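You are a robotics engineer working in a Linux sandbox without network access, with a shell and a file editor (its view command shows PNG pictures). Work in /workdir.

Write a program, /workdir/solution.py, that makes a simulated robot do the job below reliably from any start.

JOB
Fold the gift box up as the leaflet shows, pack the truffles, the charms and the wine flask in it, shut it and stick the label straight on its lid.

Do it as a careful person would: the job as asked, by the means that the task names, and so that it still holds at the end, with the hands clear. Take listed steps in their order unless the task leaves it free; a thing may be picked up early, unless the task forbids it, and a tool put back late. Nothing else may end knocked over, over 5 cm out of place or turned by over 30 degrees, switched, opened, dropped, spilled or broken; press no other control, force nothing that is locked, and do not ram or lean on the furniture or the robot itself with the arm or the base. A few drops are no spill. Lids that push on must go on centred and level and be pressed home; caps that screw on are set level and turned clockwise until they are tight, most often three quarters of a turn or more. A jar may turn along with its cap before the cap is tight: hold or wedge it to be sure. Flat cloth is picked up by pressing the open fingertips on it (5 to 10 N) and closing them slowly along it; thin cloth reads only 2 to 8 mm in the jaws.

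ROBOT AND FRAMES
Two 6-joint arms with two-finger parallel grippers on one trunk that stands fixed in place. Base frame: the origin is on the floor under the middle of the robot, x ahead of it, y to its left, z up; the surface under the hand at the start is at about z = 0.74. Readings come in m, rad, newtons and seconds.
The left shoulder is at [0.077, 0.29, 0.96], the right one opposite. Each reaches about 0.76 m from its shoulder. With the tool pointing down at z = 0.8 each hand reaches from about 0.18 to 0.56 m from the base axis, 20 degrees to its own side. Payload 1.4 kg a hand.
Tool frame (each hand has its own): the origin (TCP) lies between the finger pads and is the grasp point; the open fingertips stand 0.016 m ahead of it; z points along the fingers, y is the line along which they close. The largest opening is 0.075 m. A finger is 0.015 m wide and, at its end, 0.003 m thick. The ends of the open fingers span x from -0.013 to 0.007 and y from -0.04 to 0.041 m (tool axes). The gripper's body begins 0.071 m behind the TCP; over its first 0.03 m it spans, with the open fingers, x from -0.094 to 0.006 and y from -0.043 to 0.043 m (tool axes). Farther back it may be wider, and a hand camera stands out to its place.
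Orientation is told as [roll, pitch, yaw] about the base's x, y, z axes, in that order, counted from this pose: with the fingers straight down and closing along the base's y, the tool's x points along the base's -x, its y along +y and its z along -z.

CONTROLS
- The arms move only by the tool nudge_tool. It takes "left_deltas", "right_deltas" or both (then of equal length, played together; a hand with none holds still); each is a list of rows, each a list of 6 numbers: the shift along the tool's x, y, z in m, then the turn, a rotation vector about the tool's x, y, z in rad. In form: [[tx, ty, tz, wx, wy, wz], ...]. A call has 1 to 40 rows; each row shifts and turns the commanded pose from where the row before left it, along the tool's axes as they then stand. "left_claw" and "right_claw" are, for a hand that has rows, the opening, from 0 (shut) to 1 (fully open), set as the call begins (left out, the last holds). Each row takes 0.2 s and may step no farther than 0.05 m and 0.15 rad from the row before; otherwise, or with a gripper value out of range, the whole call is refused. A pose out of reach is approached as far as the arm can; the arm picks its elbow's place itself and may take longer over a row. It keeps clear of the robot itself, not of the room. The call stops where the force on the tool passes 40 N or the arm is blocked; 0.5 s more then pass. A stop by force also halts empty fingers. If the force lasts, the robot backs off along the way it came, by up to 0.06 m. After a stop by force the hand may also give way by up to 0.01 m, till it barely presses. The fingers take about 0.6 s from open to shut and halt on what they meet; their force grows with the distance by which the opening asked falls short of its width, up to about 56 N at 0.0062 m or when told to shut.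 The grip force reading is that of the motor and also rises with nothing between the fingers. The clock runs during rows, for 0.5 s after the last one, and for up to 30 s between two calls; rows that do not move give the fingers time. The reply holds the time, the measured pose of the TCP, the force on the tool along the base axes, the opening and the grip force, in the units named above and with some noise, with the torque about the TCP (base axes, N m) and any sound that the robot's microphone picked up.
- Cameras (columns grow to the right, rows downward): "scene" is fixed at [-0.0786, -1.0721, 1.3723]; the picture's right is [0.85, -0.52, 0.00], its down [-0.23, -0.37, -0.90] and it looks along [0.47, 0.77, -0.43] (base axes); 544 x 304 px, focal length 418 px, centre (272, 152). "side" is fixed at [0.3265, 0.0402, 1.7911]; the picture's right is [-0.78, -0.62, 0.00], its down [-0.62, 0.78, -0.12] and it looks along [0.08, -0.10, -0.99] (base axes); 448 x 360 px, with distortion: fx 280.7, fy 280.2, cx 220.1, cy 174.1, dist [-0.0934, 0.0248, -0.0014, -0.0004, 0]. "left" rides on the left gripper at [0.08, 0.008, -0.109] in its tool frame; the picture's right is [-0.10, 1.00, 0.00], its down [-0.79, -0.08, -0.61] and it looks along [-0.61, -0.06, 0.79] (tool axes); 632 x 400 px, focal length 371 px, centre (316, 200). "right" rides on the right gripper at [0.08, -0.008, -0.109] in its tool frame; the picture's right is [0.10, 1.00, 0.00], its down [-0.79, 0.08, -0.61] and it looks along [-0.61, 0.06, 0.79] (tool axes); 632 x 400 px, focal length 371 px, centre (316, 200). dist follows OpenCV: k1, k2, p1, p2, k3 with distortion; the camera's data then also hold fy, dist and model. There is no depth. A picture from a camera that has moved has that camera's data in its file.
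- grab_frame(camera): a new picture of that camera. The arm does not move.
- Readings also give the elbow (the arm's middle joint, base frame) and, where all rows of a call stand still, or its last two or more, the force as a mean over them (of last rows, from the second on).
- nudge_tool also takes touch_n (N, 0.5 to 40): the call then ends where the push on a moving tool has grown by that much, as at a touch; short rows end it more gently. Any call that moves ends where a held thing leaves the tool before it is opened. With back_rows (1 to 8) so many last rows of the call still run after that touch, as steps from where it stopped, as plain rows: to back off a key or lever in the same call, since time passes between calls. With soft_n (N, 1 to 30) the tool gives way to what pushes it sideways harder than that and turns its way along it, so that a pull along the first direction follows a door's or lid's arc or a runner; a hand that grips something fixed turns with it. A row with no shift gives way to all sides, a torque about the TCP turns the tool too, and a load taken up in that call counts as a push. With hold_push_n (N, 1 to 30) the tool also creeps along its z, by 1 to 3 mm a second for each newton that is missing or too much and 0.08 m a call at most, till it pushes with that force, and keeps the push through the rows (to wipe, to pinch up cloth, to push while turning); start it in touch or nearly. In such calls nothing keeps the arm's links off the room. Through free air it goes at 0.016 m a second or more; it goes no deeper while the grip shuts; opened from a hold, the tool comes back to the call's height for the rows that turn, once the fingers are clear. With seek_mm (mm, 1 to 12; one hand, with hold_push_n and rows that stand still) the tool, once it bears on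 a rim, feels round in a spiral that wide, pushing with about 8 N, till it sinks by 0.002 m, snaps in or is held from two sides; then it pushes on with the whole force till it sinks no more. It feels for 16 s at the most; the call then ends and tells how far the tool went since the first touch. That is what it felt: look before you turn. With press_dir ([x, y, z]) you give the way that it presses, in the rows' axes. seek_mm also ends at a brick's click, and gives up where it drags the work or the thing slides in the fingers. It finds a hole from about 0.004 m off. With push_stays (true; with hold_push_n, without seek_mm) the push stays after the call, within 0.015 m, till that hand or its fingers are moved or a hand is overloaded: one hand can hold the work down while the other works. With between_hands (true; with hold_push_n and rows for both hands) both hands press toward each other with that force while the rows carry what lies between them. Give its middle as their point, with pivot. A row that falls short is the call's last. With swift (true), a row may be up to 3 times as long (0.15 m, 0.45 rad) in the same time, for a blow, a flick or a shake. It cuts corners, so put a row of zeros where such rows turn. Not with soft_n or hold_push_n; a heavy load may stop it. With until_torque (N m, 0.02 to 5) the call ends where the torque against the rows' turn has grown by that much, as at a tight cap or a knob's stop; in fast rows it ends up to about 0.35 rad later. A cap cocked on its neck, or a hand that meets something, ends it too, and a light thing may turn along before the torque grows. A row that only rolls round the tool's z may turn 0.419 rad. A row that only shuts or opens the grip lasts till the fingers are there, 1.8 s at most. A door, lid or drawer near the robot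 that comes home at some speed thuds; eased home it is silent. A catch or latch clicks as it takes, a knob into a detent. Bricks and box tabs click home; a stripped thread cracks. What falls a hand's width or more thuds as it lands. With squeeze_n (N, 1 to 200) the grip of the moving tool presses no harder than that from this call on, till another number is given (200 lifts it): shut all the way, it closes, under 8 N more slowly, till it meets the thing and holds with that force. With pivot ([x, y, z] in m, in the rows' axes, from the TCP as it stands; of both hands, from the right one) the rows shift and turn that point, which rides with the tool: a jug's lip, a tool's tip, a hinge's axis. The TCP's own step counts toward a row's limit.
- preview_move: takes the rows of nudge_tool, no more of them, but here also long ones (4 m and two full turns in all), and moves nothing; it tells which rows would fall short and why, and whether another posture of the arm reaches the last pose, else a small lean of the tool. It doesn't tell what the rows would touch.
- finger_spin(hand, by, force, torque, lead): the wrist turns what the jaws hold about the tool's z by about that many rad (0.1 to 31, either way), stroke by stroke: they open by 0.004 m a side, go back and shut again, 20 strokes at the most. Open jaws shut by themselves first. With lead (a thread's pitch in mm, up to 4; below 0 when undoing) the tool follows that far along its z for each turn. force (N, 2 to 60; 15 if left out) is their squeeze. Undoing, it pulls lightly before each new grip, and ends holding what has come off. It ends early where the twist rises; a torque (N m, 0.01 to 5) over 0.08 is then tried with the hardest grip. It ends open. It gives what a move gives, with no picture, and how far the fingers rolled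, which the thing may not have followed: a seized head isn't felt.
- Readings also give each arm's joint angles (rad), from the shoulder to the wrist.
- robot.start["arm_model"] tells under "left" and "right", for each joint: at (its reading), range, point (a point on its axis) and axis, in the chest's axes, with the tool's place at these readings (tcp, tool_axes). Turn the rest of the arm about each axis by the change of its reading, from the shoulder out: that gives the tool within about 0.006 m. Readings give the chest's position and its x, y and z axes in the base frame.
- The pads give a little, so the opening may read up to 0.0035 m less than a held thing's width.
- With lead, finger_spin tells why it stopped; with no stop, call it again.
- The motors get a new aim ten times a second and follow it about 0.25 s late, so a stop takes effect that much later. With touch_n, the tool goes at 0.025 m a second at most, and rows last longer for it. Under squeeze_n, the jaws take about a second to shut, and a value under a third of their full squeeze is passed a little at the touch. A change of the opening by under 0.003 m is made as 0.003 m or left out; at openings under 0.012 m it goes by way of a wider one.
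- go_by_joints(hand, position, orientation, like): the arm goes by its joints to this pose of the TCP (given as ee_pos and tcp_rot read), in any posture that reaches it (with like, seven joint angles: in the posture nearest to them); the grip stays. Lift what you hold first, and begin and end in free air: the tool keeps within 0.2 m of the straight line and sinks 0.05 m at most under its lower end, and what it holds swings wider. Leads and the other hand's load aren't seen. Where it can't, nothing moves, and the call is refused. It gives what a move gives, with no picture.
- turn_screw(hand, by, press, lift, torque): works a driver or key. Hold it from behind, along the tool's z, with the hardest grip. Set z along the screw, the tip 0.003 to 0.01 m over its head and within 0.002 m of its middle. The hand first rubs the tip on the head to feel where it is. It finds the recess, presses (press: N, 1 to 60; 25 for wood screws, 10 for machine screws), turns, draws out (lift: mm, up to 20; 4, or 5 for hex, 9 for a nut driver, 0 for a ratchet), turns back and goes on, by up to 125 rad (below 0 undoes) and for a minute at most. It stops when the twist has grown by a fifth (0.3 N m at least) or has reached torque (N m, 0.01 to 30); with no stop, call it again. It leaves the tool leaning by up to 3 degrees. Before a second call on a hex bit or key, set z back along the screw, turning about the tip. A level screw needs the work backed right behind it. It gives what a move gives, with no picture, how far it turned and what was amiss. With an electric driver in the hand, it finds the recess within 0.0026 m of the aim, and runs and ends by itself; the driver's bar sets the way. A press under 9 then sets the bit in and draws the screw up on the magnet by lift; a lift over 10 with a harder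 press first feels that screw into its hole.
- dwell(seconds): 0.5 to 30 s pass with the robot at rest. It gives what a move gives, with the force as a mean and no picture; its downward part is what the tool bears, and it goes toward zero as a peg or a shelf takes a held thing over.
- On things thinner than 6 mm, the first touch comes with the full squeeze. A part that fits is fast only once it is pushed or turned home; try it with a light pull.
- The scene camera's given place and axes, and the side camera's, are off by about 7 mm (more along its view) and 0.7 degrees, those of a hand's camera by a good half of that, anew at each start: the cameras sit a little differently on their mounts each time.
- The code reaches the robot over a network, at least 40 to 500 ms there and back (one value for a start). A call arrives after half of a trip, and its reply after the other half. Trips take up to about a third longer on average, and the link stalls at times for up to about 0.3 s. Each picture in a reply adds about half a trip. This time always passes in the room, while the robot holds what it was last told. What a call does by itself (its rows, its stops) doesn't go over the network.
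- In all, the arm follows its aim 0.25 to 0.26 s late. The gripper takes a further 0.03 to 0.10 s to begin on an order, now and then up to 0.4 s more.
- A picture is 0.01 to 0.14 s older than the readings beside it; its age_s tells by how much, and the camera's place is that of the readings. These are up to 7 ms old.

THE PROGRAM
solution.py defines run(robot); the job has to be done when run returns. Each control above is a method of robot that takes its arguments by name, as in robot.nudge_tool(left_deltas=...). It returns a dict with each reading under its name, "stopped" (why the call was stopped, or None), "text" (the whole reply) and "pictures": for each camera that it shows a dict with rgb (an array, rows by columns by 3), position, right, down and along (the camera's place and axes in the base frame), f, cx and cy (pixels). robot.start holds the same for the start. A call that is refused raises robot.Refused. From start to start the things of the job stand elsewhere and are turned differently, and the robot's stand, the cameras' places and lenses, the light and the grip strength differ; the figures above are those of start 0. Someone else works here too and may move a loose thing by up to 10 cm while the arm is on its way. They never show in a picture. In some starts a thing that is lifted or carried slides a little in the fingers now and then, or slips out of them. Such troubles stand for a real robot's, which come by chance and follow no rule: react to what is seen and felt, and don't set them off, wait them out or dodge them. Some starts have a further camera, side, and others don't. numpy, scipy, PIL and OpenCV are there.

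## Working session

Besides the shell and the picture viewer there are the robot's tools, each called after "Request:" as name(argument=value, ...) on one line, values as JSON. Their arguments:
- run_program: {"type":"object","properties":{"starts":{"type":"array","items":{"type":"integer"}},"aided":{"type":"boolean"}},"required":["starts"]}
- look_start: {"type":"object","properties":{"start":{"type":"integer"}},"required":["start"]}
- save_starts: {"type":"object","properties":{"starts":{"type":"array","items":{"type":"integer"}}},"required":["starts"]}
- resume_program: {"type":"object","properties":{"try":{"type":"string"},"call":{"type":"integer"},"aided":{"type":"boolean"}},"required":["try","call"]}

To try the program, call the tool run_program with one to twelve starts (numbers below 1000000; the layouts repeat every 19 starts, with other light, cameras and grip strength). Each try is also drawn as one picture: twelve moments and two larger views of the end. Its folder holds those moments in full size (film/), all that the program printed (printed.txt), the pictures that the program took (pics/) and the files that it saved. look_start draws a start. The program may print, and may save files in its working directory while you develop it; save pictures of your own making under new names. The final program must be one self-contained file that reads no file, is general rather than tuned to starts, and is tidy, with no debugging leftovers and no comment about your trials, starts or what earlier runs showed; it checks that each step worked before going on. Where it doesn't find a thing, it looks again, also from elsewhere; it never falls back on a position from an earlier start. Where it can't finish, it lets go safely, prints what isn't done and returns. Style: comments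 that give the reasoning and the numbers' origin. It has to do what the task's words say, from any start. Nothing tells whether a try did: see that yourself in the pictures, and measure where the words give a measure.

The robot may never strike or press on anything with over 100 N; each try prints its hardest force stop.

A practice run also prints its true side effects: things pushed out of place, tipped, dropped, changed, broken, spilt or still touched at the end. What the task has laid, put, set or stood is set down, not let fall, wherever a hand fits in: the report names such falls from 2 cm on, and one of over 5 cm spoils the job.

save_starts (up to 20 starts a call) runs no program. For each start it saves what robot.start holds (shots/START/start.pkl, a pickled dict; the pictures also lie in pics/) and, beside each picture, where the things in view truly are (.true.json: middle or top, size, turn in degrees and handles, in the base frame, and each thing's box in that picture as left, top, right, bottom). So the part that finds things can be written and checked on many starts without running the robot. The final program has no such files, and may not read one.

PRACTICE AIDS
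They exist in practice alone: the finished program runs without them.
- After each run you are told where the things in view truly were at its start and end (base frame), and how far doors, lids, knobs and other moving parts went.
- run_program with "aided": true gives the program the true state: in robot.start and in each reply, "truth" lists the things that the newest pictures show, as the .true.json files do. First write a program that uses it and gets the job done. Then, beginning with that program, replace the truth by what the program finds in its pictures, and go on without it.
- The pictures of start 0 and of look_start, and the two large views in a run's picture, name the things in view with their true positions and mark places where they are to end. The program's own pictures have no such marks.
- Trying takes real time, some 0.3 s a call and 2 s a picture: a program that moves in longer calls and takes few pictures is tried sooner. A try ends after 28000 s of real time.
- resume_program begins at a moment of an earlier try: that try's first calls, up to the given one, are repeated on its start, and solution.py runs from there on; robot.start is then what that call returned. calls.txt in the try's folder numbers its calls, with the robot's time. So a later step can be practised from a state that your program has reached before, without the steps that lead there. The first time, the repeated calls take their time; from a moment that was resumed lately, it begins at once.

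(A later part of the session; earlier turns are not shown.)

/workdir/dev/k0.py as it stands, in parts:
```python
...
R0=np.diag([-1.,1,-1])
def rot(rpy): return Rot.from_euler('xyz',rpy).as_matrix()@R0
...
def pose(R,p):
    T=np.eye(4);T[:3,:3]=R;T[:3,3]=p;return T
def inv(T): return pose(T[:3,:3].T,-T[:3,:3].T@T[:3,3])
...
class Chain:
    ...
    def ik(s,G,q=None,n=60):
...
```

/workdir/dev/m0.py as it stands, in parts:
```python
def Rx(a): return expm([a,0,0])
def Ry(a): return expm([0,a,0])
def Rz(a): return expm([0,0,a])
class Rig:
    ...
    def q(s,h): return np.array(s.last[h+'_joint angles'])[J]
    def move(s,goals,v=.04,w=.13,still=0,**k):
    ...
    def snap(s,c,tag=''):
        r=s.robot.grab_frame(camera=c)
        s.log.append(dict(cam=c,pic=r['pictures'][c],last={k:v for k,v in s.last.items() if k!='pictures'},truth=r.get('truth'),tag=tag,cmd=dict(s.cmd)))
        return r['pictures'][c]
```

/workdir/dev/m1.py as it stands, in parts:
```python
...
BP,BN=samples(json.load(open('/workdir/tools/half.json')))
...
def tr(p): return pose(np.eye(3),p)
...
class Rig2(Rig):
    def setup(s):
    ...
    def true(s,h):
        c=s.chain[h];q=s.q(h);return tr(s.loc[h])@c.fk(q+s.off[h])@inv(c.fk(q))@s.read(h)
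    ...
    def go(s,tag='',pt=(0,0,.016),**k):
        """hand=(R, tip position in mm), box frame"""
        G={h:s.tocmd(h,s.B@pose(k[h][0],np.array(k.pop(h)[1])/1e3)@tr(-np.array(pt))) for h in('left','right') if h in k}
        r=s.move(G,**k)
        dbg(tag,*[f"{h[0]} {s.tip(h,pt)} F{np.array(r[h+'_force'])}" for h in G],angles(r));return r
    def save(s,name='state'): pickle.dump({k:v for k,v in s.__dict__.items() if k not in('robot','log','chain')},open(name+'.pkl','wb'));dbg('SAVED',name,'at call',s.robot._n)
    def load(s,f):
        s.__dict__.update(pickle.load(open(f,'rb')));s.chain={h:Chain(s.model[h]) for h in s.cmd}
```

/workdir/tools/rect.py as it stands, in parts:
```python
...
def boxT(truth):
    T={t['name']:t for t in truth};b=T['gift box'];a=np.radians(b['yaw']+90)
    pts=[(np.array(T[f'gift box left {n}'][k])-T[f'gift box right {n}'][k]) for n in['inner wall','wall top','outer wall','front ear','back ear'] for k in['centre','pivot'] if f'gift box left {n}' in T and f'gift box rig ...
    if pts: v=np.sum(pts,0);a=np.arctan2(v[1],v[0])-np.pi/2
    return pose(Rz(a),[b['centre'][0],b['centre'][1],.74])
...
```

```bash
cd /workdir; cat dev/e5.py; cat tools/fit0.py tools/rect.py tools/tips.py tools/kin.py
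```

```text
def run(robot):
    g=Rig2(robot);g.setup();g.save()
    RR=Rz(.9)@Ry(-.6)@R0
    g.go(right=(RR,[30,-70,40]),right_claw=0,still=2)
    for z in(4,-5): g.go(f'R z{z}',right=(RR,[30,-70,z]),v=.01,still=2)
    R=Ry(-np.radians(10))@Rz(-np.pi/2)@R0;pt=(0,-.0375,.016);Y=60
    g.go(left=(R,[-140,Y,80]),pt=pt,left_claw=1,still=2)
    g.go(left=(R,[-140,Y,10]),pt=pt,v=.015)
    g.go('down',left=(R,[-140,Y,-5]),pt=pt,v=.004,still=2)
    g.go('in',left=(R,[-116,Y,-4]),pt=pt,v=.003,still=2);g.snap('left')
    def arc(a,r): a=np.radians(a);return [-56.5-r*np.cos(a),Y,r*np.sin(a)]
    for a in(5,15,25,35,45): g.go(f'a{a}',left=(R,arc(a,60)),pt=pt,v=.003,still=1)
    g.snap('left')
    for a in(45,60,75,90,110,130,150):
        Ra=Ry(np.radians(max(-10,min(a-90-25,10))))@Rz(-np.pi/2)@R0
        if a>=110: pt=(0,0,.016)
        k=dict(left_claw=0) if a==110 else {}
        if k: g.go('close',left=(Ra,arc(40,75)),pt=pt,still=3,**k)
        g.go(f'push{a}',left=(Ra,arc(a,55)),pt=pt,v=.008,still=1)
        g.go(f'  rel',left=(Ra,arc(a-45,55) if a>50 else arc(10,62)),pt=pt,v=.01,still=3)
    g.snap('left');g.snap('scene')
    r=robot.dwell(seconds=20);dbg(angles(r))
from rect import *
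from scipy.ndimage import map_coordinates
def redness(rgb):
    f=cv2.GaussianBlur(rgb.astype('f4'),(0,0),.7);return (f[...,0]+f[...,2]-2*f[...,1])/(f.sum(2)+30)
def samples(half,step=.004,z=.0008):
    half=np.array(half)/1000;poly=np.vstack([half,(half*[1,-1])[::-1]])
    P=[];N=[]
    for a,b in zip(poly,np.roll(poly,-1,0)):
        L=np.linalg.norm(b-a)
        if L<.006: continue
        t=(b-a)/L
        for u in np.linspace(.002,L-.002,max(1,int(L/step))): P.append(np.r_[a+t*u,z]);N.append([-t[1],t[0],0])
    return np.array(P),np.array(N)
def proj(p,C): return C[:,:2]/np.maximum(C[:,2:],1e-3)*p['f']+[p['cx']-.5,p['cy']-.5]
def track(p,M,P,N,mask,ranges=(30,20,12,8,5,3,3)):
    red=redness(p['rgb'])
    for r in ranges:
        C=P@M[:3,:3].T+M[:3,3];uv=proj(p,C)
        t=proj(p,C+1e-3*np.cross([0,0,1],N)@M[:3,:3].T)-uv;n=np.c_[t[:,1],-t[:,0]];n/=np.linalg.norm(n,axis=1)[:,None]
        n*=np.sign(((proj(p,C+1e-3*N@M[:3,:3].T)-uv)*n).sum(1))[:,None]
        s=np.arange(-r-2,r+2.1,.5);S=uv[:,None]+s[None,:,None]*n[:,None]
        v=map_coordinates(red,[S[...,1],S[...,0]],order=1,cval=np.nan);m=map_coordinates(mask,[S[...,1],S[...,0]],order=0,cval=1)
        v[m>0]=np.nan
        g=np.nan_to_num(v[:,:-4]-v[:,4:]);k=g[:,1:-1].argmax(1)+1;i=np.arange(len(k))
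        a,b,c=g[i,k-1],g[i,k],g[i,k+1];d=s[2:-2][k]+.5*np.clip(.5*(a-c)/np.minimum(a-2*b+c,-1e-6),-1,1)
        ok=(b>.04)&(C[:,2]>.03)
        tgt=uv+d[:,None]*n
        for it in range(4):
            C=P@M[:3,:3].T+M[:3,3];e=((tgt-proj(p,C))*n).sum(1)
            gC=np.c_[n*p['f']/C[:,2:],-(n*C[:,:2]).sum(1)*p['f']/C[:,2]**2]
            Jm=np.c_[gC,np.cross(C,gC)];w=ok/(1+(e/(r/4))**2)
            x=np.linalg.solve(Jm.T@(Jm*w[:,None])+np.diag([1e3]*3+[1e2]*3),Jm.T@(w*e))
            M=pose(expm(x[3:]),x[:3])@M
    return M,e,ok
def fmask(log,cam):
    a=np.array([redness(l['pic']['rgb']) for l in log if l['cam']==cam]);b=np.array([l['pic']['rgb'][...,0] for l in log if l['cam']==cam])
    m=((np.percentile(b,80,axis=0)<125)).astype('u1');m[335:]=1
    return cv2.dilate(cv2.morphologyEx(m,cv2.MORPH_CLOSE,np.ones((25,25))),np.ones((9,9)))
import sys;sys.path.insert(0,'/workdir/dev')
from k0 import *
def Rz(a): return expm([0,0,a])
def camT(p): return pose(np.array([p['right'],p['down'],p['along']]).T,p['position'])
def boxT(truth):
    T={t['name']:t for t in truth};b=T['gift box'];a=np.radians(b['yaw']+90)
    pts=[(np.array(T[f'gift box left {n}'][k])-T[f'gift box right {n}'][k]) for n in['inner wall','wall top','outer wall','front ear','back ear'] for k in['centre','pivot'] if f'gift box left {n}' in T and f'gift box right {n}' in T]
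    if pts: v=np.sum(pts,0);a=np.arctan2(v[1],v[0])-np.pi/2
    return pose(Rz(a),[b['centre'][0],b['centre'][1],.74])
def rect(p,Tc,B,s=2000,z=.002,ext=(-.16,.33,-.27,.27)):
    X,Y=np.meshgrid(np.arange(ext[1],ext[0],-1/s),np.arange(ext[3],ext[2],-1/s),indexing='ij')
    P=np.stack([X,Y,X*0+z,X*0+1],-1)@(inv(Tc)@B).T
    w=np.maximum(P[...,2],1e-3)
    return cv2.remap(p['rgb'],(P[...,0]/w*p['f']+p['cx']-.5).astype('f4'),(P[...,1]/w*p['f']+p['cy']-.5).astype('f4'),cv2.INTER_CUBIC)
from rect import *
np.set_printoptions(precision=2,suppress=True,linewidth=170)
def apex(p,guess):
    x0,y0=int(guess[0])-30,int(guess[1])-30
    w=p['rgb'][y0:y0+70,x0:x0+60,0].astype('f4');w=cv2.resize(cv2.GaussianBlur(w,(0,0),.6),None,fx=4,fy=4,interpolation=cv2.INTER_CUBIC)
    dark=np.percentile(w[-40:],12);bg=np.median(w[:40])
    if bg<dark*1.6+10: return None
    m=(w<(dark+bg)/2).astype('u1');n,lab,st,_=cv2.connectedComponentsWithStats(cv2.morphologyEx(m,cv2.MORPH_OPEN,np.ones((7,7))))
    k=np.bincount(lab[-8:].ravel(),minlength=n)[1:].argmax()+1;ys,xs=np.nonzero(lab==k);top=ys.min()
    if top<4: return None
    return np.array([x0+(xs[(ys>top+4)&(ys<top+12)].mean()+.5)/4,y0+top/4])
if __name__=='__main__':
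  ims=[]
  for h in('left','right'):
    A=[]
    for s in range(19):
        d=pickle.load(open(f'shots/{s}/start.pkl','rb'));p=d['pictures'][h]
        X=inv(pose(rot(d[h+'_tcp_rot']),d[h+'_ee_pos']))@camT(p);r=[]
        for sg in(-1,1):
            c=(inv(X)@[.005,sg*.0385,.016,1])[:3];g=c[:2]/c[2]*p['f']+[316,200];a=apex(p,g)
            if a is not None: r.append(np.r_[(a-[316,200])/p['f'],1])
            if s<10:
                im=cv2.resize(p['rgb'][int(g[1])-20:int(g[1])+20,int(g[0])-20:int(g[0])+20],None,fx=4,fy=4,interpolation=cv2.INTER_CUBIC)
                if a is not None: cv2.circle(im,tuple(((a-g.astype(int)+20)*4).astype(int)),2,(0,255,0),-1)
                ims.append(im)
        if len(r)==2:
            ra,rb=[X[:3,:3]@v for v in r];t=np.linalg.lstsq(np.c_[-ra,rb],[0,.077,0],rcond=None)[0]
            mid=X[:3,3]+(ra*t[0]+rb*t[1])/2;A.append(mid*1e3)
    A=np.array(A);print(h,X[:3,3]*1e3,X[:3,:3].round(4).tolist(),len(A),np.median(A,0),A.std(0));print(A.T)
  cv2.imwrite('v/a.png',np.vstack([np.hstack(ims[i:i+10]) for i in range(0,40,10)])[...,::-1])
from rect import *
from scipy.optimize import least_squares
np.set_printoptions(precision=2,suppress=True,linewidth=170)
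out=pickle.load(open('v/fits.pkl','rb'))
for s in out:
  L=pickle.load(open(f'runs/003_start{s}/log.pkl','rb'));B=boxT(L['start']['truth'])
  for h in('right','left'):
    c=Chain(L['start']['arm_model'][h]);D=[]
    for l,Tc,r,n in out[s]:
        if l['cam']==h and n>120:
            q=np.array(l['last'][h+'_joint angles'])[J];Tr=pose(rot(l['last'][h+'_tcp_rot']),l['last'][h+'_ee_pos'])
            X=inv(Tr)@camT(l['pic']);D.append((q,Tr,X,Tc))
    print(s,h,'mount',D[0][2][:3,3]*1e3)
    for q,Tr,X,Tc in D[:7]:
        T=Tc@inv(X);print('  ',q,'dp',(T[:3,3]-Tr[:3,3])*1e3,'dr base',np.degrees(logm(T[:3,:3]@Tr[:3,:3].T)),'tool',np.degrees(logm(Tr[:3,:3].T@T[:3,:3])))
    def res(x,f=0):
        o=[]
        for q,Tr,X,Tc in D:
            T=c.fk(q+x[:6])@inv(c.fk(q))@Tr@X@pose(expm(x[9:12]),x[6:9]);E=inv(Tc)@T
            o.append(np.r_[E[:3,3]*1e3,np.degrees(logm(E[:3,:3]))*4])
        return np.array(o) if f else np.r_[np.ravel(o),x[6:9]/.004,x[9:12]/.007]
    x=least_squares(res,np.zeros(12)).x;print('  offs',np.degrees(x[:6]),x[6:9]*1e3,np.degrees(x[9:]),'rms',res(x,1).std(0)/[1,1,1,4,4,4])
```

View /workdir/start0/pics/000_scene.png

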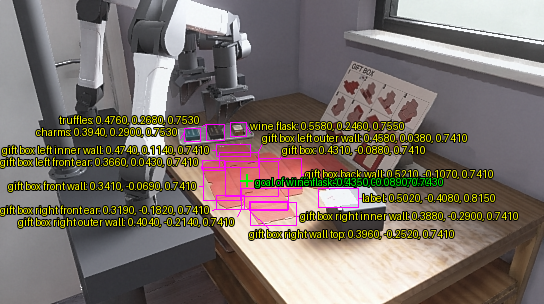

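```bash
cd /workdir; cat dev/e4.py dev/e6.py; cat runs/007_start18/dbg.txt | tail -30; ls runs/011_start2 runs/011_start2/film; python3 -c "
import json
t=json.load(open('shots/0/pics/'+[f for f in __import__('os').listdir('shots/0/pics') if 'side' in f and 'true' in f][0]))
print(json.dumps(t)[:6000])"
```

```text
def run(robot):
    g=Rig2(robot);g.setup();g.save()
    RR=Rz(.3)@Rx(.25)@R0
    g.go(right=(RR,[0,-20,40]),right_claw=0,still=2)
    for z in(4,-6,-12): g.go(f'R z{z}',right=(RR,[0,-20,z]),v=.01,still=2)
    for tilt,claw,fy in((5,1,1),(20,1,1),(35,1,1),(50,1,1),(25,1,-1),(30,0,0)):
        if fy==-1: continue
        R=Rx(-np.radians(tilt))@R0;pt=(0,.0375*fy,.016)
        g.go(left=(R,[0,255,60]),pt=pt,left_claw=claw,still=2)
        g.go(left=(R,[0,255,10]),pt=pt,v=.02)
        for z in(-7,): g.go(f'L{tilt} z{z}',left=(R,[0,255,z]),pt=pt,v=.004,still=2)
        for y in(238,228): g.go(f'L{tilt} y{y}',left=(R,[0,y,-7]),pt=pt,v=.003,still=2)
        g.snap('left')
        for z in(0,6,14): g.go(f'L{tilt} z{z}',left=(R,[0,228,z]),pt=pt,v=.002,still=2)
        g.snap('left')
        g.go(left=(R,[0,265,20]),pt=pt)
        g.go(left=(R,[0,265,60]),pt=pt)
def run(robot):
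    g=Rig2(robot);g.load('/workdir/runs/010_start2/state.pkl');D=[]
    def rec(h,tag,snap=True):
        d=dict(tag=tag,h=h,cmd=g.cmd[h].copy(),last={k:v for k,v in g.last.items() if k.startswith(h)})
        if snap: d['pic']=g.snap(h);d['true']=g.B@inv(g.see(h,d['pic']));d['est']=g.true(h)
        D.append(d)
    h='right';R=Rz(.3)@R0;p=np.array([-60,-60,110])
    for d in([30,0,0],[-30,0,0],[0,30,0],[0,-30,0],[0,0,30],[0,0,-30]):
        g.go(right=(R,p+d));g.go(right=(R,p),still=2);rec(h,('rep',d))
    for dR in(Rz(.3),Rz(-.3),Rx(.2),Rx(-.2),Ry(.15),Ry(-.15)):
        g.go(right=(dR@R,p));g.go(right=(R,p),still=2);rec(h,('rep',logm(dR).round(1)))
    # press on the bare table in front of the right flap, the blank in view
    R=Rz(.6)@R0;p=np.array([-90,-175,0])
    g.go(right=(R,p+[0,0,60]),right_claw=0);g.go(right=(R,p+[0,0,10]),v=.015,still=2);rec(h,'above')
    for d in([0,0,-2],[0,0,-5],[0,0,-9],[10,0,-9],[20,0,-9],[0,0,-9],[-15,0,-9],[0,0,-9],[0,12,-9],[0,-12,-9],[0,0,-9],[0,0,-4],[0,0,0],[0,0,10]):
        g.go(right=(R,p+d),v=.005,still=3);rec(h,('press',d))
    g.go(right=(R,p+[0,0,100]))
    for R,nm in((R0,'0'),(Rz(1.57)@R0,'+90'),(Rz(-1.2)@R0,'-70'),(Ry(-.35)@Rz(1.57)@R0,'+90 tilt20'),(Ry(-.5)@R0,'0 tilt30')):
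      for y in(-.25,-.1,.05):
        C=g.cmd[h];A=pose(R,[.38,y,.78]);rows=[list(map(float,np.r_[C[:3,:3].T@(A[:3,3]-C[:3,3]),logm(C[:3,:3].T@R)]))]+[list(map(float,np.r_[R.T@[-.01,0,0],0,0,0]))]*30
        t=robot.preview_move(right_deltas=rows)['text'];dbg('PV',nm,y,t[22:40],t[t.find('('):][:70])
    pickle.dump(D,open('D.pkl','wb'))
 l [ -0.5 255.5  10.4] F[-3.4  0.5  1.2] box(342 -58 741 y-25 t0)
L35 z-7 l [ -0.4 255.3  -4.1] F[-1.8 -0.1  2.7] box(342 -57 741 y-25 t0)
L35 y238 l [  0.7 251.6  -4.7] F[5.6 6.6 9.1] box(342 -57 741 y-25 t0)
L35 y228 l [  1.0 250.1  -4.9] F[ 6.3  7.9 12.0] box(342 -57 741 y-25 t0)
L35 z0 l [  2.0 242.5  -3.4] F[1.6 4.7 0.9] box(342 -57 741 y-25 t0)
L35 z6 l [  2.1 242.5   0.0] F[ 4.9  4.7 -1.4] box(342 -57 741 y-25 t0) lo=1
L35 z14 l [  2.3 242.4   8.5] F[ 3.5  3.1 -1.1] box(342 -57 741 y-25 t0) li=2 lo=3 lt=2
 l [  0.2 268.2  19.3] F[-4.0  0.5  0.8] box(342 -57 741 y-25 t0) li=1
 l [ -1.3 267.3  58.3] F[ 2.4  0.1 -1.0] box(342 -57 741 y-25 t0) li=1
 l [  0.6 256.9  61.2] F[-3.3  0.5 -0.1] box(342 -57 741 y-25 t0) li=1
 l [ -0.5 256.5  11.0] F[-5.9  0.9  1.3] box(342 -57 741 y-25 t0) li=1
L50 z-7 l [ -0.5 256.5  -3.9] F[-2.9  0.1  2.6] box(342 -57 741 y-25 t0) li=1
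L50 y238 l [  1.5 247.5  -4.3] F[7.6 5.9 7.3] box(342 -57 741 y-25 t0) li=1
L50 y228 l [  2.2 241.5  -4.6] F[ 8.4  9.5 11.0] box(342 -57 741 y-25 t0) li=1
L50 z0 l [  2.6 241.9  -3.5] F[4.2 7.6 3.1] box(342 -57 741 y-25 t0) li=1
L50 z6 l [  2.7 242.7  -1.8] F[ 1.5  4.7 -0.8] box(342 -57 741 y-25 t0) li=1
L50 z14 l [  3.0 242.5   4.9] F[ 2.4  5.2 -0.6] box(342 -57 741 y-25 t0) li=2 lo=2 lt=2
 l [ -1.5 268.9  18.9] F[-4.9  0.5  1.1] box(342 -57 741 y-25 t0) li=1 lt=1
UNREACH left 0.014 [  3.9  69.0  44.0  88.0  44.5 -31.4]
 l [  8.0 270.4  53.6] F[-0.7  0.1 -1.6] box(342 -57 741 y-25 t0) li=1 lt=1
 l [ -0.7 256.2  60.2] F[ 2.4 -1.4 -0.3] box(342 -57 741 y-25 t0) li=1 lt=1
 l [  0.2 256.4  11.6] F[-1.3  0.0  1.4] box(342 -57 741 y-25 t0) li=1 lt=1
L30 z-7 l [ -0.2 255.9  -5.3] F[-1.4 -0.2  2.9] box(342 -57 741 y-25 t0) li=1 lt=1
L30 y238 l [  0.9 252.5  -5.9] F[ 7.0  7.4 10.9] box(342 -57 741 y-25 t0) li=1 lt=1
L30 y228 l [  1.3 243.9  -5.8] F[6.8 7.3 9.8] box(342 -57 741 y-25 t0) li=1 lt=1
L30 z0 l [  1.6 244.3  -4.4] F[3.7 6.4 1.9] box(342 -57 741 y-25 t0) li=1 lt=1
L30 z6 l [  1.5 244.5  -1.3] F[ 1.4  6.2 -1.2] box(342 -57 741 y-25 t0) li=1 lt=1
L30 z14 l [  1.9 244.2   6.8] F[ 2.2  5.6 -0.6] box(342 -57 741 y-25 t0) li=3 lo=2 lt=3
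 l [ -0.6 268.0  19.9] F[-3.8  0.0  0.4] box(342 -57 741 y-25 t0)
 l [ -0.4 267.7  58.4] F[ 0.7  0.5 -1.7] box(342 -57 741 y-25 t0)
runs/011_start2:
D.pkl
calls.txt
dbg.txt
film
film.png
pics
printed.txt
solution.py

runs/011_start2/film:
00_0s.png
01_6s.png
02_18s.png
03_26s.png
04_37s.png
05_43s.png
06_54s.png
07_59s.png
08_70s.png
09_76s.png
10_87s.png
11_92s.png
{"time_s": 0.0, "things": [{"name": "gift box", "centre": [0.431, -0.088, 0.741], "size": [0.186, 0.113, 0.003], "yaw": -102.0, "tilt": 0, "foot_top_z": [0.74, 0.743], "box": [190, 158, 233, 192]}, {"name": "truffles", "centre": [0.476, 0.268, 0.753], "size": [0.105, 0.05, 0.017], "yaw": -105.0, "tilt": 0, "foot_top_z": [0.745, 0.762], "box": [131, 217, 163, 246]}, {"name": "gift box inside", "top": [0.435, -0.089, 0.743], "size": [0.142, 0.086], "yaw": -102.0}, {"name": "charms", "centre": [0.394, 0.29, 0.753], "size": [0.08, 0.05, 0.016], "yaw": -105.0, "tilt": 0, "foot_top_z": [0.745, 0.761], "box": [148, 240, 169, 263]}, {"name": "wine flask", "centre": [0.558, 0.246, 0.755], "size": [0.046, 0.1, 0.02], "yaw": -15.0, "tilt": 0, "foot_top_z": [0.745, 0.765], "box": [122, 200, 149, 223]}, {"name": "label", "centre": [0.502, -0.408, 0.815], "size": [0.07, 0.08, 0.0], "yaw": -110.0, "tilt": 0, "foot_top_z": [0.814, 0.816], "box": [244, 70, 271, 97]}, {"name": "gift box front wall", "centre": [0.341, -0.069, 0.741], "moves": "turns", "axis": [0.21, 0.98, 0.0], "pivot": [0.376, -0.076, 0.741], "now": 0.0, "shut_open": [90.0, 0.0], "box": [209, 171, 258, 206]}, {"name": "gift box right front ear", "centre": [0.319, -0.182, 0.741], "handles": [[0.318, -0.202, 0.741]], "moves": "turns", "axis": [-0.98, 0.21, 0.0], "pivot": [0.322, -0.157, 0.741], "now": -0.0, "shut_open": [90.0, 0.0], "box": [255, 164, 266, 175]},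 {"name": "gift box left front ear", "centre": [0.366, 0.043, 0.741], "handles": [[0.374, 0.061, 0.741]], "moves": "turns", "axis": [0.98, -0.21, 0.0], "pivot": [0.359, 0.019, 0.741], "now": -0.0, "shut_open": [90.0, 0.0], "box": [199, 192, 221, 211]}, {"name": "gift box right outer wall", "centre": [0.404, -0.214, 0.741], "moves": "turns", "axis": [-0.98, 0.21, 0.0], "pivot": [0.412, -0.179, 0.741], "now": -0.0, "shut_open": [90.0, 0.0], "box": [227, 127, 260, 148]}, {"name": "gift box left inner wall", "centre": [0.474, 0.114, 0.741], "handles": [[0.479, 0.14, 0.741]], "moves": "turns", "axis": [0.98, -0.21, 0.0], "pivot": [0.466, 0.079, 0.741], "now": 0.0, "shut_open": [90.0, 0.0], "box": [159, 182, 189, 202]}, {"name": "gift box right wall top", "centre": [0.396, -0.252, 0.741], "moves": "turns", "axis": [-0.98, 0.21, 0.0], "pivot": [0.397, -0.249, 0.741], "now": 0.0, "shut_open": [90.0, 0.0]}, {"name": "gift box left wall top", "centre": [0.466, 0.076, 0.741], "moves": "turns", "axis": [0.98, -0.21, 0.0], "pivot": [0.465, 0.073, 0.741], "now": 0.0, "shut_open": [90.0, 0.0], "box": [174, 181, 191, 201]}, {"name": "gift box left outer wall", "centre": [0.458, 0.038, 0.741], "moves": "turns", "axis": [0.98, -0.21, 0.0], "pivot": [0.45, 0.003, 0.741], "now": -0.0, "shut_open": [90.0, 0.0], "box": [175, 169, 208, 204]}, {"name": "gift box back wall", "centre": [0.521, -0.107, 0.741], "moves": "turns", "axis": [-0.21, -0.98, 0.0], "pivot": [0.486, -0.1, 0.741], "now": -0.0, "shut_open": [90.0, 0.0], "box": [178, 124, 227, 168]}, {"name": "gift box right inner wall", "centre": [0.388, -0.29, 0.741], "handles": [[0.383, -0.316, 0.741]], "moves": "turns", "axis": [-0.98, 0.21, 0.0], "pivot": [0.396, -0.255, 0.741], "now": 0.0, "shut_open": [90.0, 0.0], "box": [244, 116, 271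, 131]}]}
```

```bash
cd /workdir; ls v | head -80; ls runs/002_start0/pics runs/003_start0/pics | head -60; cat runs/010_start2/dbg.txt | tail -32
```

```text
a.png
b.png
c.png
d.png
fits.pkl
mos.png
runs/002_start0/pics:
000_left.json
000_left.png
000_right.json
000_right.png
000_scene.json
000_scene.png
000_side.json
000_side.png
003_right.json
003_right.png
006_right.json
006_right.png
008_right.json
008_right.png
010_right.json
010_right.png
013_right.json
013_right.png
015_right.json
015_right.png

runs/003_start0/pics:
000_left.json
000_left.png
000_right.json
000_right.png
000_scene.json
000_scene.png
000_side.json
000_side.png
004_right.json
004_right.png
006_right.json
006_right.png
009_right.json
009_right.png
011_right.json
011_right.png
014_right.json
014_right.png
016_right.json
016_right.png
019_right.json
019_right.png
021_right.json
021_right.png
024_right.json
024_right.png
026_right.json
026_right.png
029_right.json
029_right.png
031_right.json
031_right.png
034_right.json
034_right.png
038_left.json
038_left.png
040_left.json
  see 120 0.37
  see 93 0.30
right offs [ 1.8  0.5  0.0 -1.9  2.9 -2.6] [ 0.8  1.8 -1.3 -0.8 -0.6  1.5  0.4  0.9 -1.8  1.6 -1.7  1.6]
SAVED state at call 20
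 r [ 28.5 -70.4  39.6] F[-2.3 -0.2  0.8] box(384 37 741 y-20 t0)
R z4 r [ 28.6 -70.2   4.1] F[-0.9 -0.1  0.4] box(384 37 741 y-20 t0)
R z-5 r [ 30.8 -66.7   0.5] F[-3.9 -3.1 13.4] box(387 40 741 y-20 t0)
 l [-141.9   60.4   80.8] F[-0.9  0.5  1.0] box(387 40 741 y-20 t0)
 l [-141.0   60.3   12.2] F[-0.5 -1.3 -0.3] box(387 40 741 y-20 t0)
down l [-140.8   60.6   -1.7] F[-1.6  0.4  7.8] box(387 40 741 y-20 t0)
in l [-136.7   61.6   -2.0] F[-5.1  1.7  4.6] box(387 40 741 y-20 t0)
a5 l [-120.3   59.2    4.9] F[ 0.7 -0.4  0.1] box(389 40 741 y-21 t0)
a15 l [-115.3   58.7   14.9] F[-0.1 -0.4 -1.5] box(389 40 741 y-21 t0)
a25 l [-111.2   58.4   25.3] F[ 1.4 -1.2 -1.1] box(389 40 741 y-21 t0)
a35 l [-106.2   59.1   34.0] F[ 0.2 -0.2 -2.5] box(389 40 741 y-21 t0)
a45 l [-99.5  58.8  42.2] F[ 0.0 -0.7 -0.9] box(389 40 741 y-21 t0)
push45 l [-96.0  59.1  39.2] F[-3.1  2.1  1.0] box(389 40 741 y-21 t0)
  rel l [-117.5   59.3   11.6] F[ 0.5  0.1 -0.4] box(389 40 741 y-21 t0)
push60 l [-84.3  59.9  47.1] F[-1.0 -0.1 -1.1] box(390 41 741 y-21 t0)
  rel l [-109.7   59.2   14.7] F[-0.2 -0.1  1.1] box(390 41 741 y-21 t0)
push75 l [-73.4  60.7  54.0] F[-1.0  0.9  0.3] box(390 41 741 y-21 t0)
  rel l [-76.0  52.5  34.2] F[ 1.8  3.1 12.1] box(390 41 741 y-21 t0)
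push90 l [-57.1  60.4  55.7] F[-2.4  1.7  0.1] box(390 41 741 y-21 t0)
  rel l [-95.7  61.6  39.0] F[ 0.9 -2.0 -0.9] box(390 41 741 y-21 t0)
close l [-112.5   60.3   48.7] F[ 0.0  2.0 -0.3] box(390 41 741 y-21 t0)
push110 l [-37.0  59.7  51.7] F[ 1.4 -0.6 -0.5] box(390 41 741 y-21 t0)
  rel l [-79.0  59.6  49.0] F[ 1.1 -1.0  0.2] box(390 41 741 y-21 t0)
push130 l [-27.9  65.4  44.4] F[-2.6  3.6  0.6] box(391 41 741 y-21 t0)
  rel l [-60.7  61.6  54.8] F[ 2.2 -0.8 -0.4] box(391 41 741 y-21 t0)
push150 l [-13.4  64.1  30.5] F[-0.4  2.2  2.0] box(391 41 741 y-21 t0)
  rel l [-40.8  66.6  53.2] F[ 4.8  1.2 -2.1] box(391 41 741 y-21 t0)
box(391 41 741 y-21 t0)
```

View /workdir/runs/010_start2/film.png

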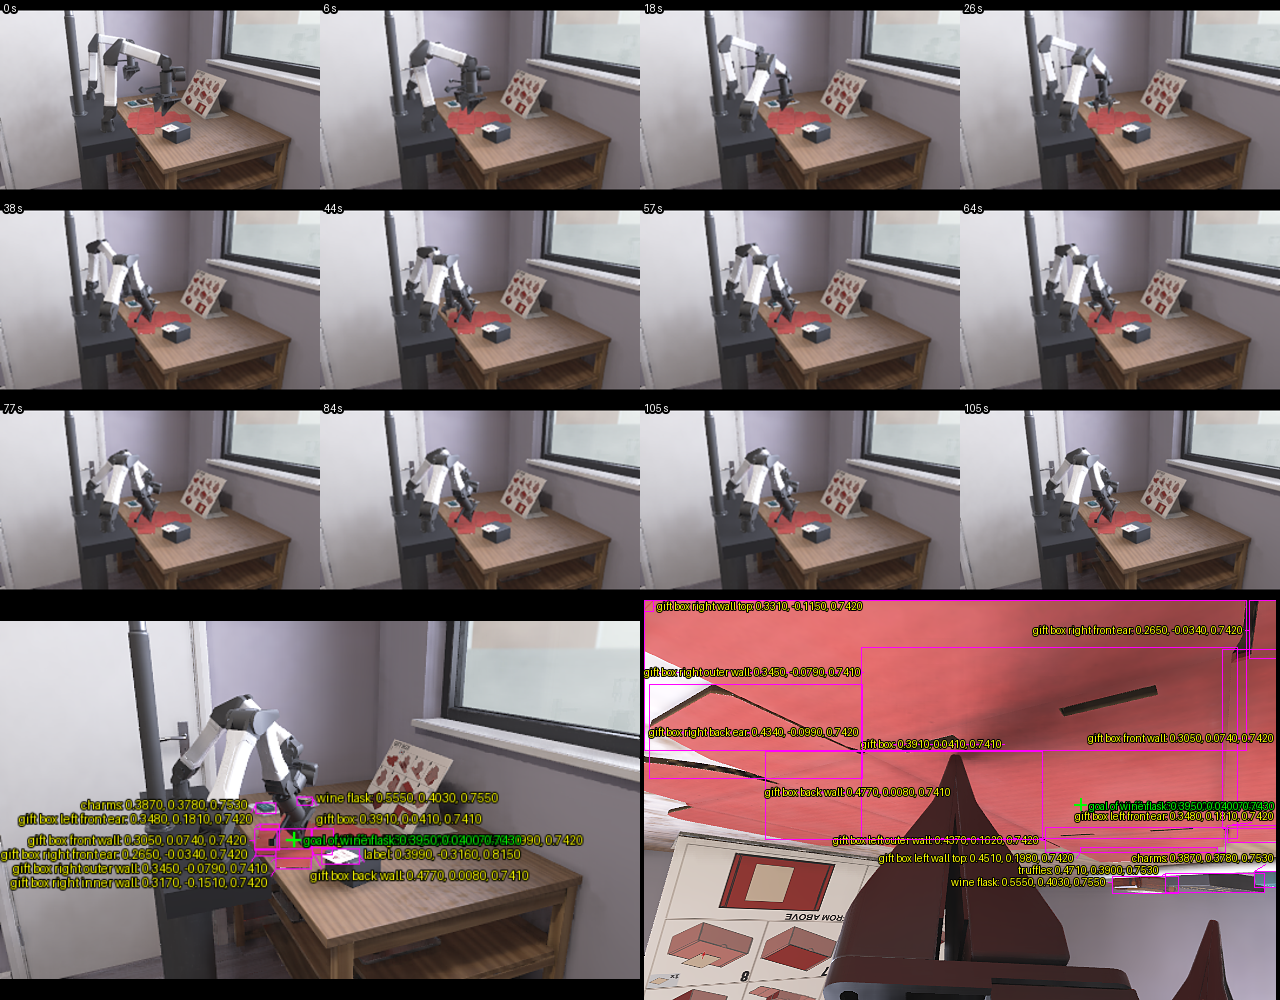

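```bash
cd /workdir; cat > dev/e7.py <<'EOF'
def run(robot):
    g=Rig2(robot);g.setup();g.save();D=[];rng=np.random.default_rng(int(g.B[0,3]*1e4))
    park={'left':pose(rot([0,0,0]),[.25,.33,.95]),'right':pose(rot([0,0,0]),[.25,-.33,.95])}
    def rec(h,tag):
        d=dict(tag=tag,h=h,cmd=g.cmd[h].copy(),last={k:v for k,v in g.last.items() if k.startswith((h,'chest'))})
        d['pic']=g.snap(h);d['est']=g.true(h);d['B']=boxT(g.log[-1]['truth']) if any(t['name']=='gift box' for t in g.log[-1]['truth']) else g.B
        D.append(d)
    for h,sg in(('left',1),('right',-1)):
        n=0;c=g.chain[h]
        g.go(**{h:(R0,[0,sg*50,130]),h+'_claw':1})
        while n<22:
            R=Ry(rng.uniform(-.6,.4))@Rx(-sg*rng.uniform(-.3,.7))@Rz(-sg*rng.uniform(-.7,1.7))@R0
            p=np.array([rng.uniform(-130,130),sg*rng.uniform(-60,150),rng.uniform(50,150)])
            G=g.B@pose(R,p/1e3)@tr([0,0,-.016]);q,e=c.ik(G,g.q(h))
            if e>1e-4 or (q<c.rng[:,0]+.1).any() or (q>c.rng[:,1]-.1).any() or G[0,3]<.27 or G[0,3]>.52: continue
            C=BP@(inv(G@g.X[h])@g.B)[:3,:3].T+(inv(G@g.X[h])@g.B)[:3,3];uv=C[:,:2]/C[:,2:]*371+[316,200]
            if ((C[:,2]>.05)&(uv[:,0]>10)&(uv[:,0]<620)&(uv[:,1]>10)&(uv[:,1]<260)).sum()<120: continue
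            g.go(**{h:(R,p)},still=2);rec(h,'free');n+=1
        R=Rz(-sg*.5)@R0;p=np.array([-95,sg*175,0])
        g.go(**{h:(R,p+[0,0,100])});g.go(**{h:(R,p+[0,0,60]),h+'_claw':0});g.go(**{h:(R,p+[0,0,10])},v=.015,still=2);rec(h,'above')
        for d in([0,0,-4],[0,0,-8],[0,0,-14],[-15,0,-14],[8,0,-14],[0,sg*15,-14],[0,0,-14],[0,0,10]):
            g.go(**{h:(R,p+d)},v=.005,still=3);rec(h,('press',d))
        g.go(**{h:(R,p+[0,0,130])});g.move({h:park[h]})
    pickle.dump(dict(D=D,model=g.model,X=g.X,off=g.off),open('D.pkl','wb'))
EOF
cat dev/k0.py dev/m0.py dev/m1.py dev/e7.py > solution.py
```

```text
(no output)
```

Request:
run_program(starts=[2,7,13], aided=true)

```text
start 2: the program ran to its end; ended at 192 s after 153 calls; force stops 0; side effects: none; picture: runs/012_start2/film.png
truly, at the start (base frame, m): gift box middle [0.384, 0.037, 0.741], turned -110.0 degrees; truffles middle [0.471, 0.39, 0.753], turned -82.0 degrees; gift box inside top [0.387, 0.036, 0.743], turned -110.0 degrees; charms middle [0.387, 0.378, 0.753], turned -82.0 degrees; wine flask middle [0.555, 0.403, 0.755], turned 8.0 degrees; label middle [0.399, -0.316, 0.815], turned -74.0 degrees; label feeder middle [0.441, -0.304, 0.777], turned -74.0 degrees; gift box left front ear middle [0.339, 0.177, 0.741], turned to -0.0 degrees (shut 90.0, open 0.0); gift box left wall top middle [0.442, 0.195, 0.741], turned to 0.0 degrees (shut 90.0, open 0.0); gift box left inner wall middle [0.456, 0.23, 0.741], turned to 0.0 degrees (shut 90.0, open 0.0); gift box left outer wall middle [0.429, 0.158, 0.741], turned to -0.0 degrees (shut 90.0, open 0.0); gift box front wall middle [0.298, 0.069, 0.741], turned to 0.0 degrees (shut 90.0, open 0.0); gift box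 right inner wall middle [0.312, -0.156, 0.741], turned to 0.0 degrees (shut 90.0, open 0.0); gift tray middle [0.471, 0.39, 0.746], turned -82.0 degrees; gift box left back ear middle [0.509, 0.114, 0.741], turned to 0.0 degrees (shut 90.0, open 0.0); gift box right wall top middle [0.325, -0.12, 0.741], turned to 0.0 degrees (shut 90.0, open 0.0)
truly, at the end (base frame, m): gift box middle [0.384, 0.037, 0.741], turned -110.0 degrees; truffles middle [0.471, 0.39, 0.753], turned -82.0 degrees; gift box inside top [0.387, 0.036, 0.743], turned -110.0 degrees; charms middle [0.387, 0.378, 0.753], turned -82.0 degrees; wine flask middle [0.555, 0.403, 0.755], turned 8.0 degrees; label middle [0.399, -0.316, 0.815], turned -74.0 degrees; label feeder middle [0.441, -0.304, 0.777], turned -74.0 degrees; gift box left front ear middle [0.339, 0.177, 0.741], turned to -0.0 degrees (shut 90.0, open 0.0); gift box right inner wall middle [0.312, -0.156, 0.741], turned to 0.0 degrees (shut 90.0, open 0.0); gift box right wall top middle [0.325, -0.12, 0.741], turned to 0.0 degrees (shut 90.0, open 0.0); gift tray middle [0.471, 0.39, 0.746], turned -82.0 degrees; gift box left inner wall middle [0.456, 0.23, 0.741], turned to 0.0 degrees (shut 90.0, open 0.0); gift box left wall top middle [0.442, 0.195, 0.741], turned to 0.0 degrees (shut 90.0, open 0.0); gift box left outer wall middle [0.429, 0.158, 0.741], turned to -0.0 degrees (shut 90.0, open 0.0); gift box right outer wall middle [0.339, -0.084, 0.741], turned to -0.0 degrees (shut 90.0, open 0.0); gift box front wall middle [0.298, 0.069, 0.741], turned to 0.0 degrees (shut 90.0, open 0.0)
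truly, parts that move: gift box left front ear turns from 90 (shut) to 0 (open) degrees: -0 at the start, -0 to -0 on the way, -0 at the end; gift box left wall top turns from 90 (shut) to 0 (open) degrees: 0 at the start, 0 to 0 on the way, 0 at the end; gift box left inner wall turns from 90 (shut) to 0 (open) degrees: 0 at the start, 0 to 0 on the way, 0 at the end; gift box left outer wall turns from 90 (shut) to 0 (open) degrees: -0 at the start, -0 to -0 on the way, -0 at the end; gift box front wall turns from 90 (shut) to 0 (open) degrees: 0 at the start, 0 to 0 on the way, 0 at the end; gift box right inner wall turns from 90 (shut) to 0 (open) degrees: 0 at the start, 0 to 0 on the way, 0 at the end; gift box left back ear turns from 90 (shut) to 0 (open) degrees: 0 at the start, 0 to 0 on the way, 0 at the end; gift box right wall top turns from 90 (shut) to 0 (open) degrees: 0 at the start, 0 to 0 on the way, 0 at the end

start 7: the program ran to its end; ended at 214 s after 153 calls; force stops 0; side effects: none; picture: runs/012_start7/film.png
truly, at the start (base frame, m): gift box middle [0.383, 0.024, 0.741], turned -70.0 degrees; truffles middle [0.388, 0.352, 0.753], turned 74.0 degrees; gift box inside top [0.387, 0.026, 0.743], turned -70.0 degrees; charms middle [0.47, 0.328, 0.753], turned 74.0 degrees; wine flask middle [0.307, 0.376, 0.755], turned 164.0 degrees; label middle [0.395, -0.358, 0.815], turned -105.0 degrees; gift box left inner wall middle [0.313, 0.218, 0.741], turned to 0.0 degrees (shut 90.0, open 0.0); gift box left wall top middle [0.326, 0.182, 0.741], turned to 0.0 degrees (shut 90.0, open 0.0); gift box left outer wall middle [0.339, 0.146, 0.741], turned to -0.0 degrees (shut 90.0, open 0.0); gift box front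 wall middle [0.297, -0.007, 0.741], turned to 0.0 degrees (shut 90.0, open 0.0); gift box right front ear middle [0.338, -0.115, 0.741], turned to -0.0 degrees (shut 90.0, open 0.0); gift box left back ear middle [0.429, 0.164, 0.741], turned to 0.0 degrees (shut 90.0, open 0.0); gift box left front ear middle [0.259, 0.101, 0.741], turned to -0.0 degrees (shut 90.0, open 0.0); gift tray middle [0.388, 0.352, 0.746], turned 74.0 degrees; gift box right outer wall middle [0.428, -0.097, 0.741], turned to -0.0 degrees (shut 90.0, open 0.0); gift box left lid wing middle [0.517, 0.189, 0.741], turned to 0.0 degrees (shut 90.0, open 0.0)
truly, at the end (base frame, m): gift box middle [0.383, 0.024, 0.741], turned -70.0 degrees; truffles middle [0.388, 0.352, 0.753], turned 74.0 degrees; gift box inside top [0.387, 0.026, 0.743], turned -70.0 degrees; charms middle [0.47, 0.328, 0.753], turned 74.0 degrees; wine flask middle [0.307, 0.376, 0.755], turned 164.0 degrees; label middle [0.395, -0.358, 0.815], turned -105.0 degrees; gift box left inner wall middle [0.313, 0.218, 0.741], turned to 0.0 degrees (shut 90.0, open 0.0); gift tray middle [0.388, 0.352, 0.746], turned 74.0 degrees; label feeder middle [0.437, -0.369, 0.777], turned -105.0 degrees; gift box left wall top middle [0.326, 0.182, 0.741], turned to 0.0 degrees (shut 90.0, open 0.0); gift box left outer wall middle [0.339, 0.146, 0.741], turned to -0.0 degrees (shut 90.0, open 0.0); gift box left front ear middle [0.259, 0.101, 0.741], turned to -0.0 degrees (shut 90.0, open 0.0); gift box right front ear middle [0.338, -0.115, 0.741], turned to -0.0 degrees (shut 90.0, open 0.0); gift box left back ear middle [0.429, 0.164, 0.741], turned to 0.0 degrees (shut 90.0, open 0.0); gift box right inner wall middle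 [0.454, -0.169, 0.741], turned to 0.0 degrees (shut 90.0, open 0.0); gift box right wall top middle [0.441, -0.133, 0.741], turned to 0.0 degrees (shut 90.0, open 0.0)
truly, parts that move: gift box left inner wall turns from 90 (shut) to 0 (open) degrees: 0 at the start, 0 to 0 on the way, 0 at the end; gift box left wall top turns from 90 (shut) to 0 (open) degrees: 0 at the start, 0 to 0 on the way, 0 at the end; gift box left outer wall turns from 90 (shut) to 0 (open) degrees: -0 at the start, -0 to -0 on the way, -0 at the end; gift box front wall turns from 90 (shut) to 0 (open) degrees: 0 at the start, 0 to 0 on the way, 0 at the end; gift box right front ear turns from 90 (shut) to 0 (open) degrees: -0 at the start, -0 to -0 on the way, -0 at the end; gift box left back ear turns from 90 (shut) to 0 (open) degrees: 0 at the start, 0 to 0 on the way, 0 at the end; gift box left front ear turns from 90 (shut) to 0 (open) degrees: -0 at the start, -0 to -0 on the way, -0 at the end; gift box right outer wall turns from 90 (shut) to 0 (open) degrees: -0 at the start, -0 to -0 on the way, -0 at the end

start 13: the program ran to its end; ended at 250 s after 153 calls; force stops 0; side effects: none; picture: runs/012_start13/film.png
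truly, at the start (base frame, m): gift box middle [0.362, -0.05, 0.741], turned -108.0 degrees; truffles middle [0.423, 0.322, 0.753], turned -73.0 degrees; gift box inside top [0.366, -0.051, 0.743], turned -108.0 degrees; charms middle [0.342, 0.297, 0.753], turned -73.0 degrees; wine flask middle [0.505, 0.347, 0.755], turned 17.0 degrees; label middle [0.386, -0.453, 0.815], turned -71.0 degrees; gift box right outer wall middle [0.322, -0.173, 0.741], turned to -0.0 degrees (shut 90.0, open 0.0); gift box right front ear middle [0.24, -0.132, 0.741], turned to -0.0 degrees (shut 90.0, open 0.0); gift box right wall top middle [0.311, -0.21, 0.741], turned to 0.0 degrees (shut 90.0, open 0.0); gift box front wall middle [0.275, -0.022, 0.741], turned to 0.0 degrees (shut 90.0, open 0.0); gift box right back ear middle [0.413, -0.188, 0.741], turned to 0.0 degrees (shut 90.0, open 0.0); gift box right inner wall middle [0.299, -0.246, 0.741], turned to 0.0 degrees (shut 90.0, open 0.0); gift box back wall middle [0.45, -0.078, 0.741], turned to -0.0 degrees (shut 90.0, open 0.0); gift box left front ear middle [0.311, 0.087, 0.741], turned to -0.0 degrees (shut 90.0, open 0.0); gift box left wall top middle [0.413, 0.11, 0.741], turned to 0.0 degrees (shut 90.0, open 0.0); gift box left inner wall middle [0.425, 0.146, 0.741], turned to 0.0 degrees (shut 90.0, open 0.0)
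truly, at the end (base frame, m): gift box middle [0.362, -0.05, 0.741], turned -108.0 degrees; truffles middle [0.423, 0.322, 0.753], turned -73.0 degrees; gift box inside top [0.366, -0.051, 0.743], turned -108.0 degrees; charms middle [0.342, 0.297, 0.753], turned -73.0 degrees; wine flask middle [0.505, 0.347, 0.755], turned 17.0 degrees; label middle [0.386, -0.453, 0.815], turned -71.0 degrees; gift box right inner wall middle [0.299, -0.246, 0.741], turned to 0.0 degrees (shut 90.0, open 0.0); gift box right wall top middle [0.311, -0.21, 0.741], turned to 0.0 degrees (shut 90.0, open 0.0); gift box right outer wall middle [0.322, -0.173, 0.741], turned to -0.0 degrees (shut 90.0, open 0.0); gift tray middle [0.423, 0.322, 0.746], turned -73.0 degrees; label feeder middle [0.427, -0.439, 0.777], turned -71.0 degrees; gift box right front ear middle [0.24, -0.132, 0.741], turned to -0.0 degrees (shut 90.0, open 0.0); gift box right back ear middle [0.413, -0.188, 0.741], turned to 0.0 degrees (shut 90.0, open 0.0); gift box left front ear middle [0.311, 0.087, 0.741], turned to -0.0 degrees (shut 90.0, open 0.0); gift box left inner wall middle [0.425, 0.146, 0.741], turned to 0.0 degrees (shut 90.0, open 0.0); door lever middle [0.039, 0.572, 1.021], turned to -0.0 degrees (shut 0.0, open 40.0)
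truly, parts that move: gift box right outer wall turns from 90 (shut) to 0 (open) degrees: -0 at the start, -0 to -0 on the way, -0 at the end; gift box right front ear turns from 90 (shut) to 0 (open) degrees: -0 at the start, -0 to -0 on the way, -0 at the end; gift box right wall top turns from 90 (shut) to 0 (open) degrees: 0 at the start, 0 to 0 on the way, 0 at the end; gift box front wall turns from 90 (shut) to 0 (open) degrees: 0 at the start, 0 to 0 on the way, 0 at the end; gift box right back ear turns from 90 (shut) to 0 (open) degrees: 0 at the start, 0 to 0 on the way, 0 at the end; gift box right inner wall turns from 90 (shut) to 0 (open) degrees: 0 at the start, 0 to 0 on the way, 0 at the end; gift box back wall turns from 90 (shut) to 0 (open) degrees: -0 at the start, -0 to -0 on the way, -0 at the end; gift box left front ear turns from 90 (shut) to 0 (open) degrees: -0 at the start, -0 to -0 on the way, -0 at the end
```

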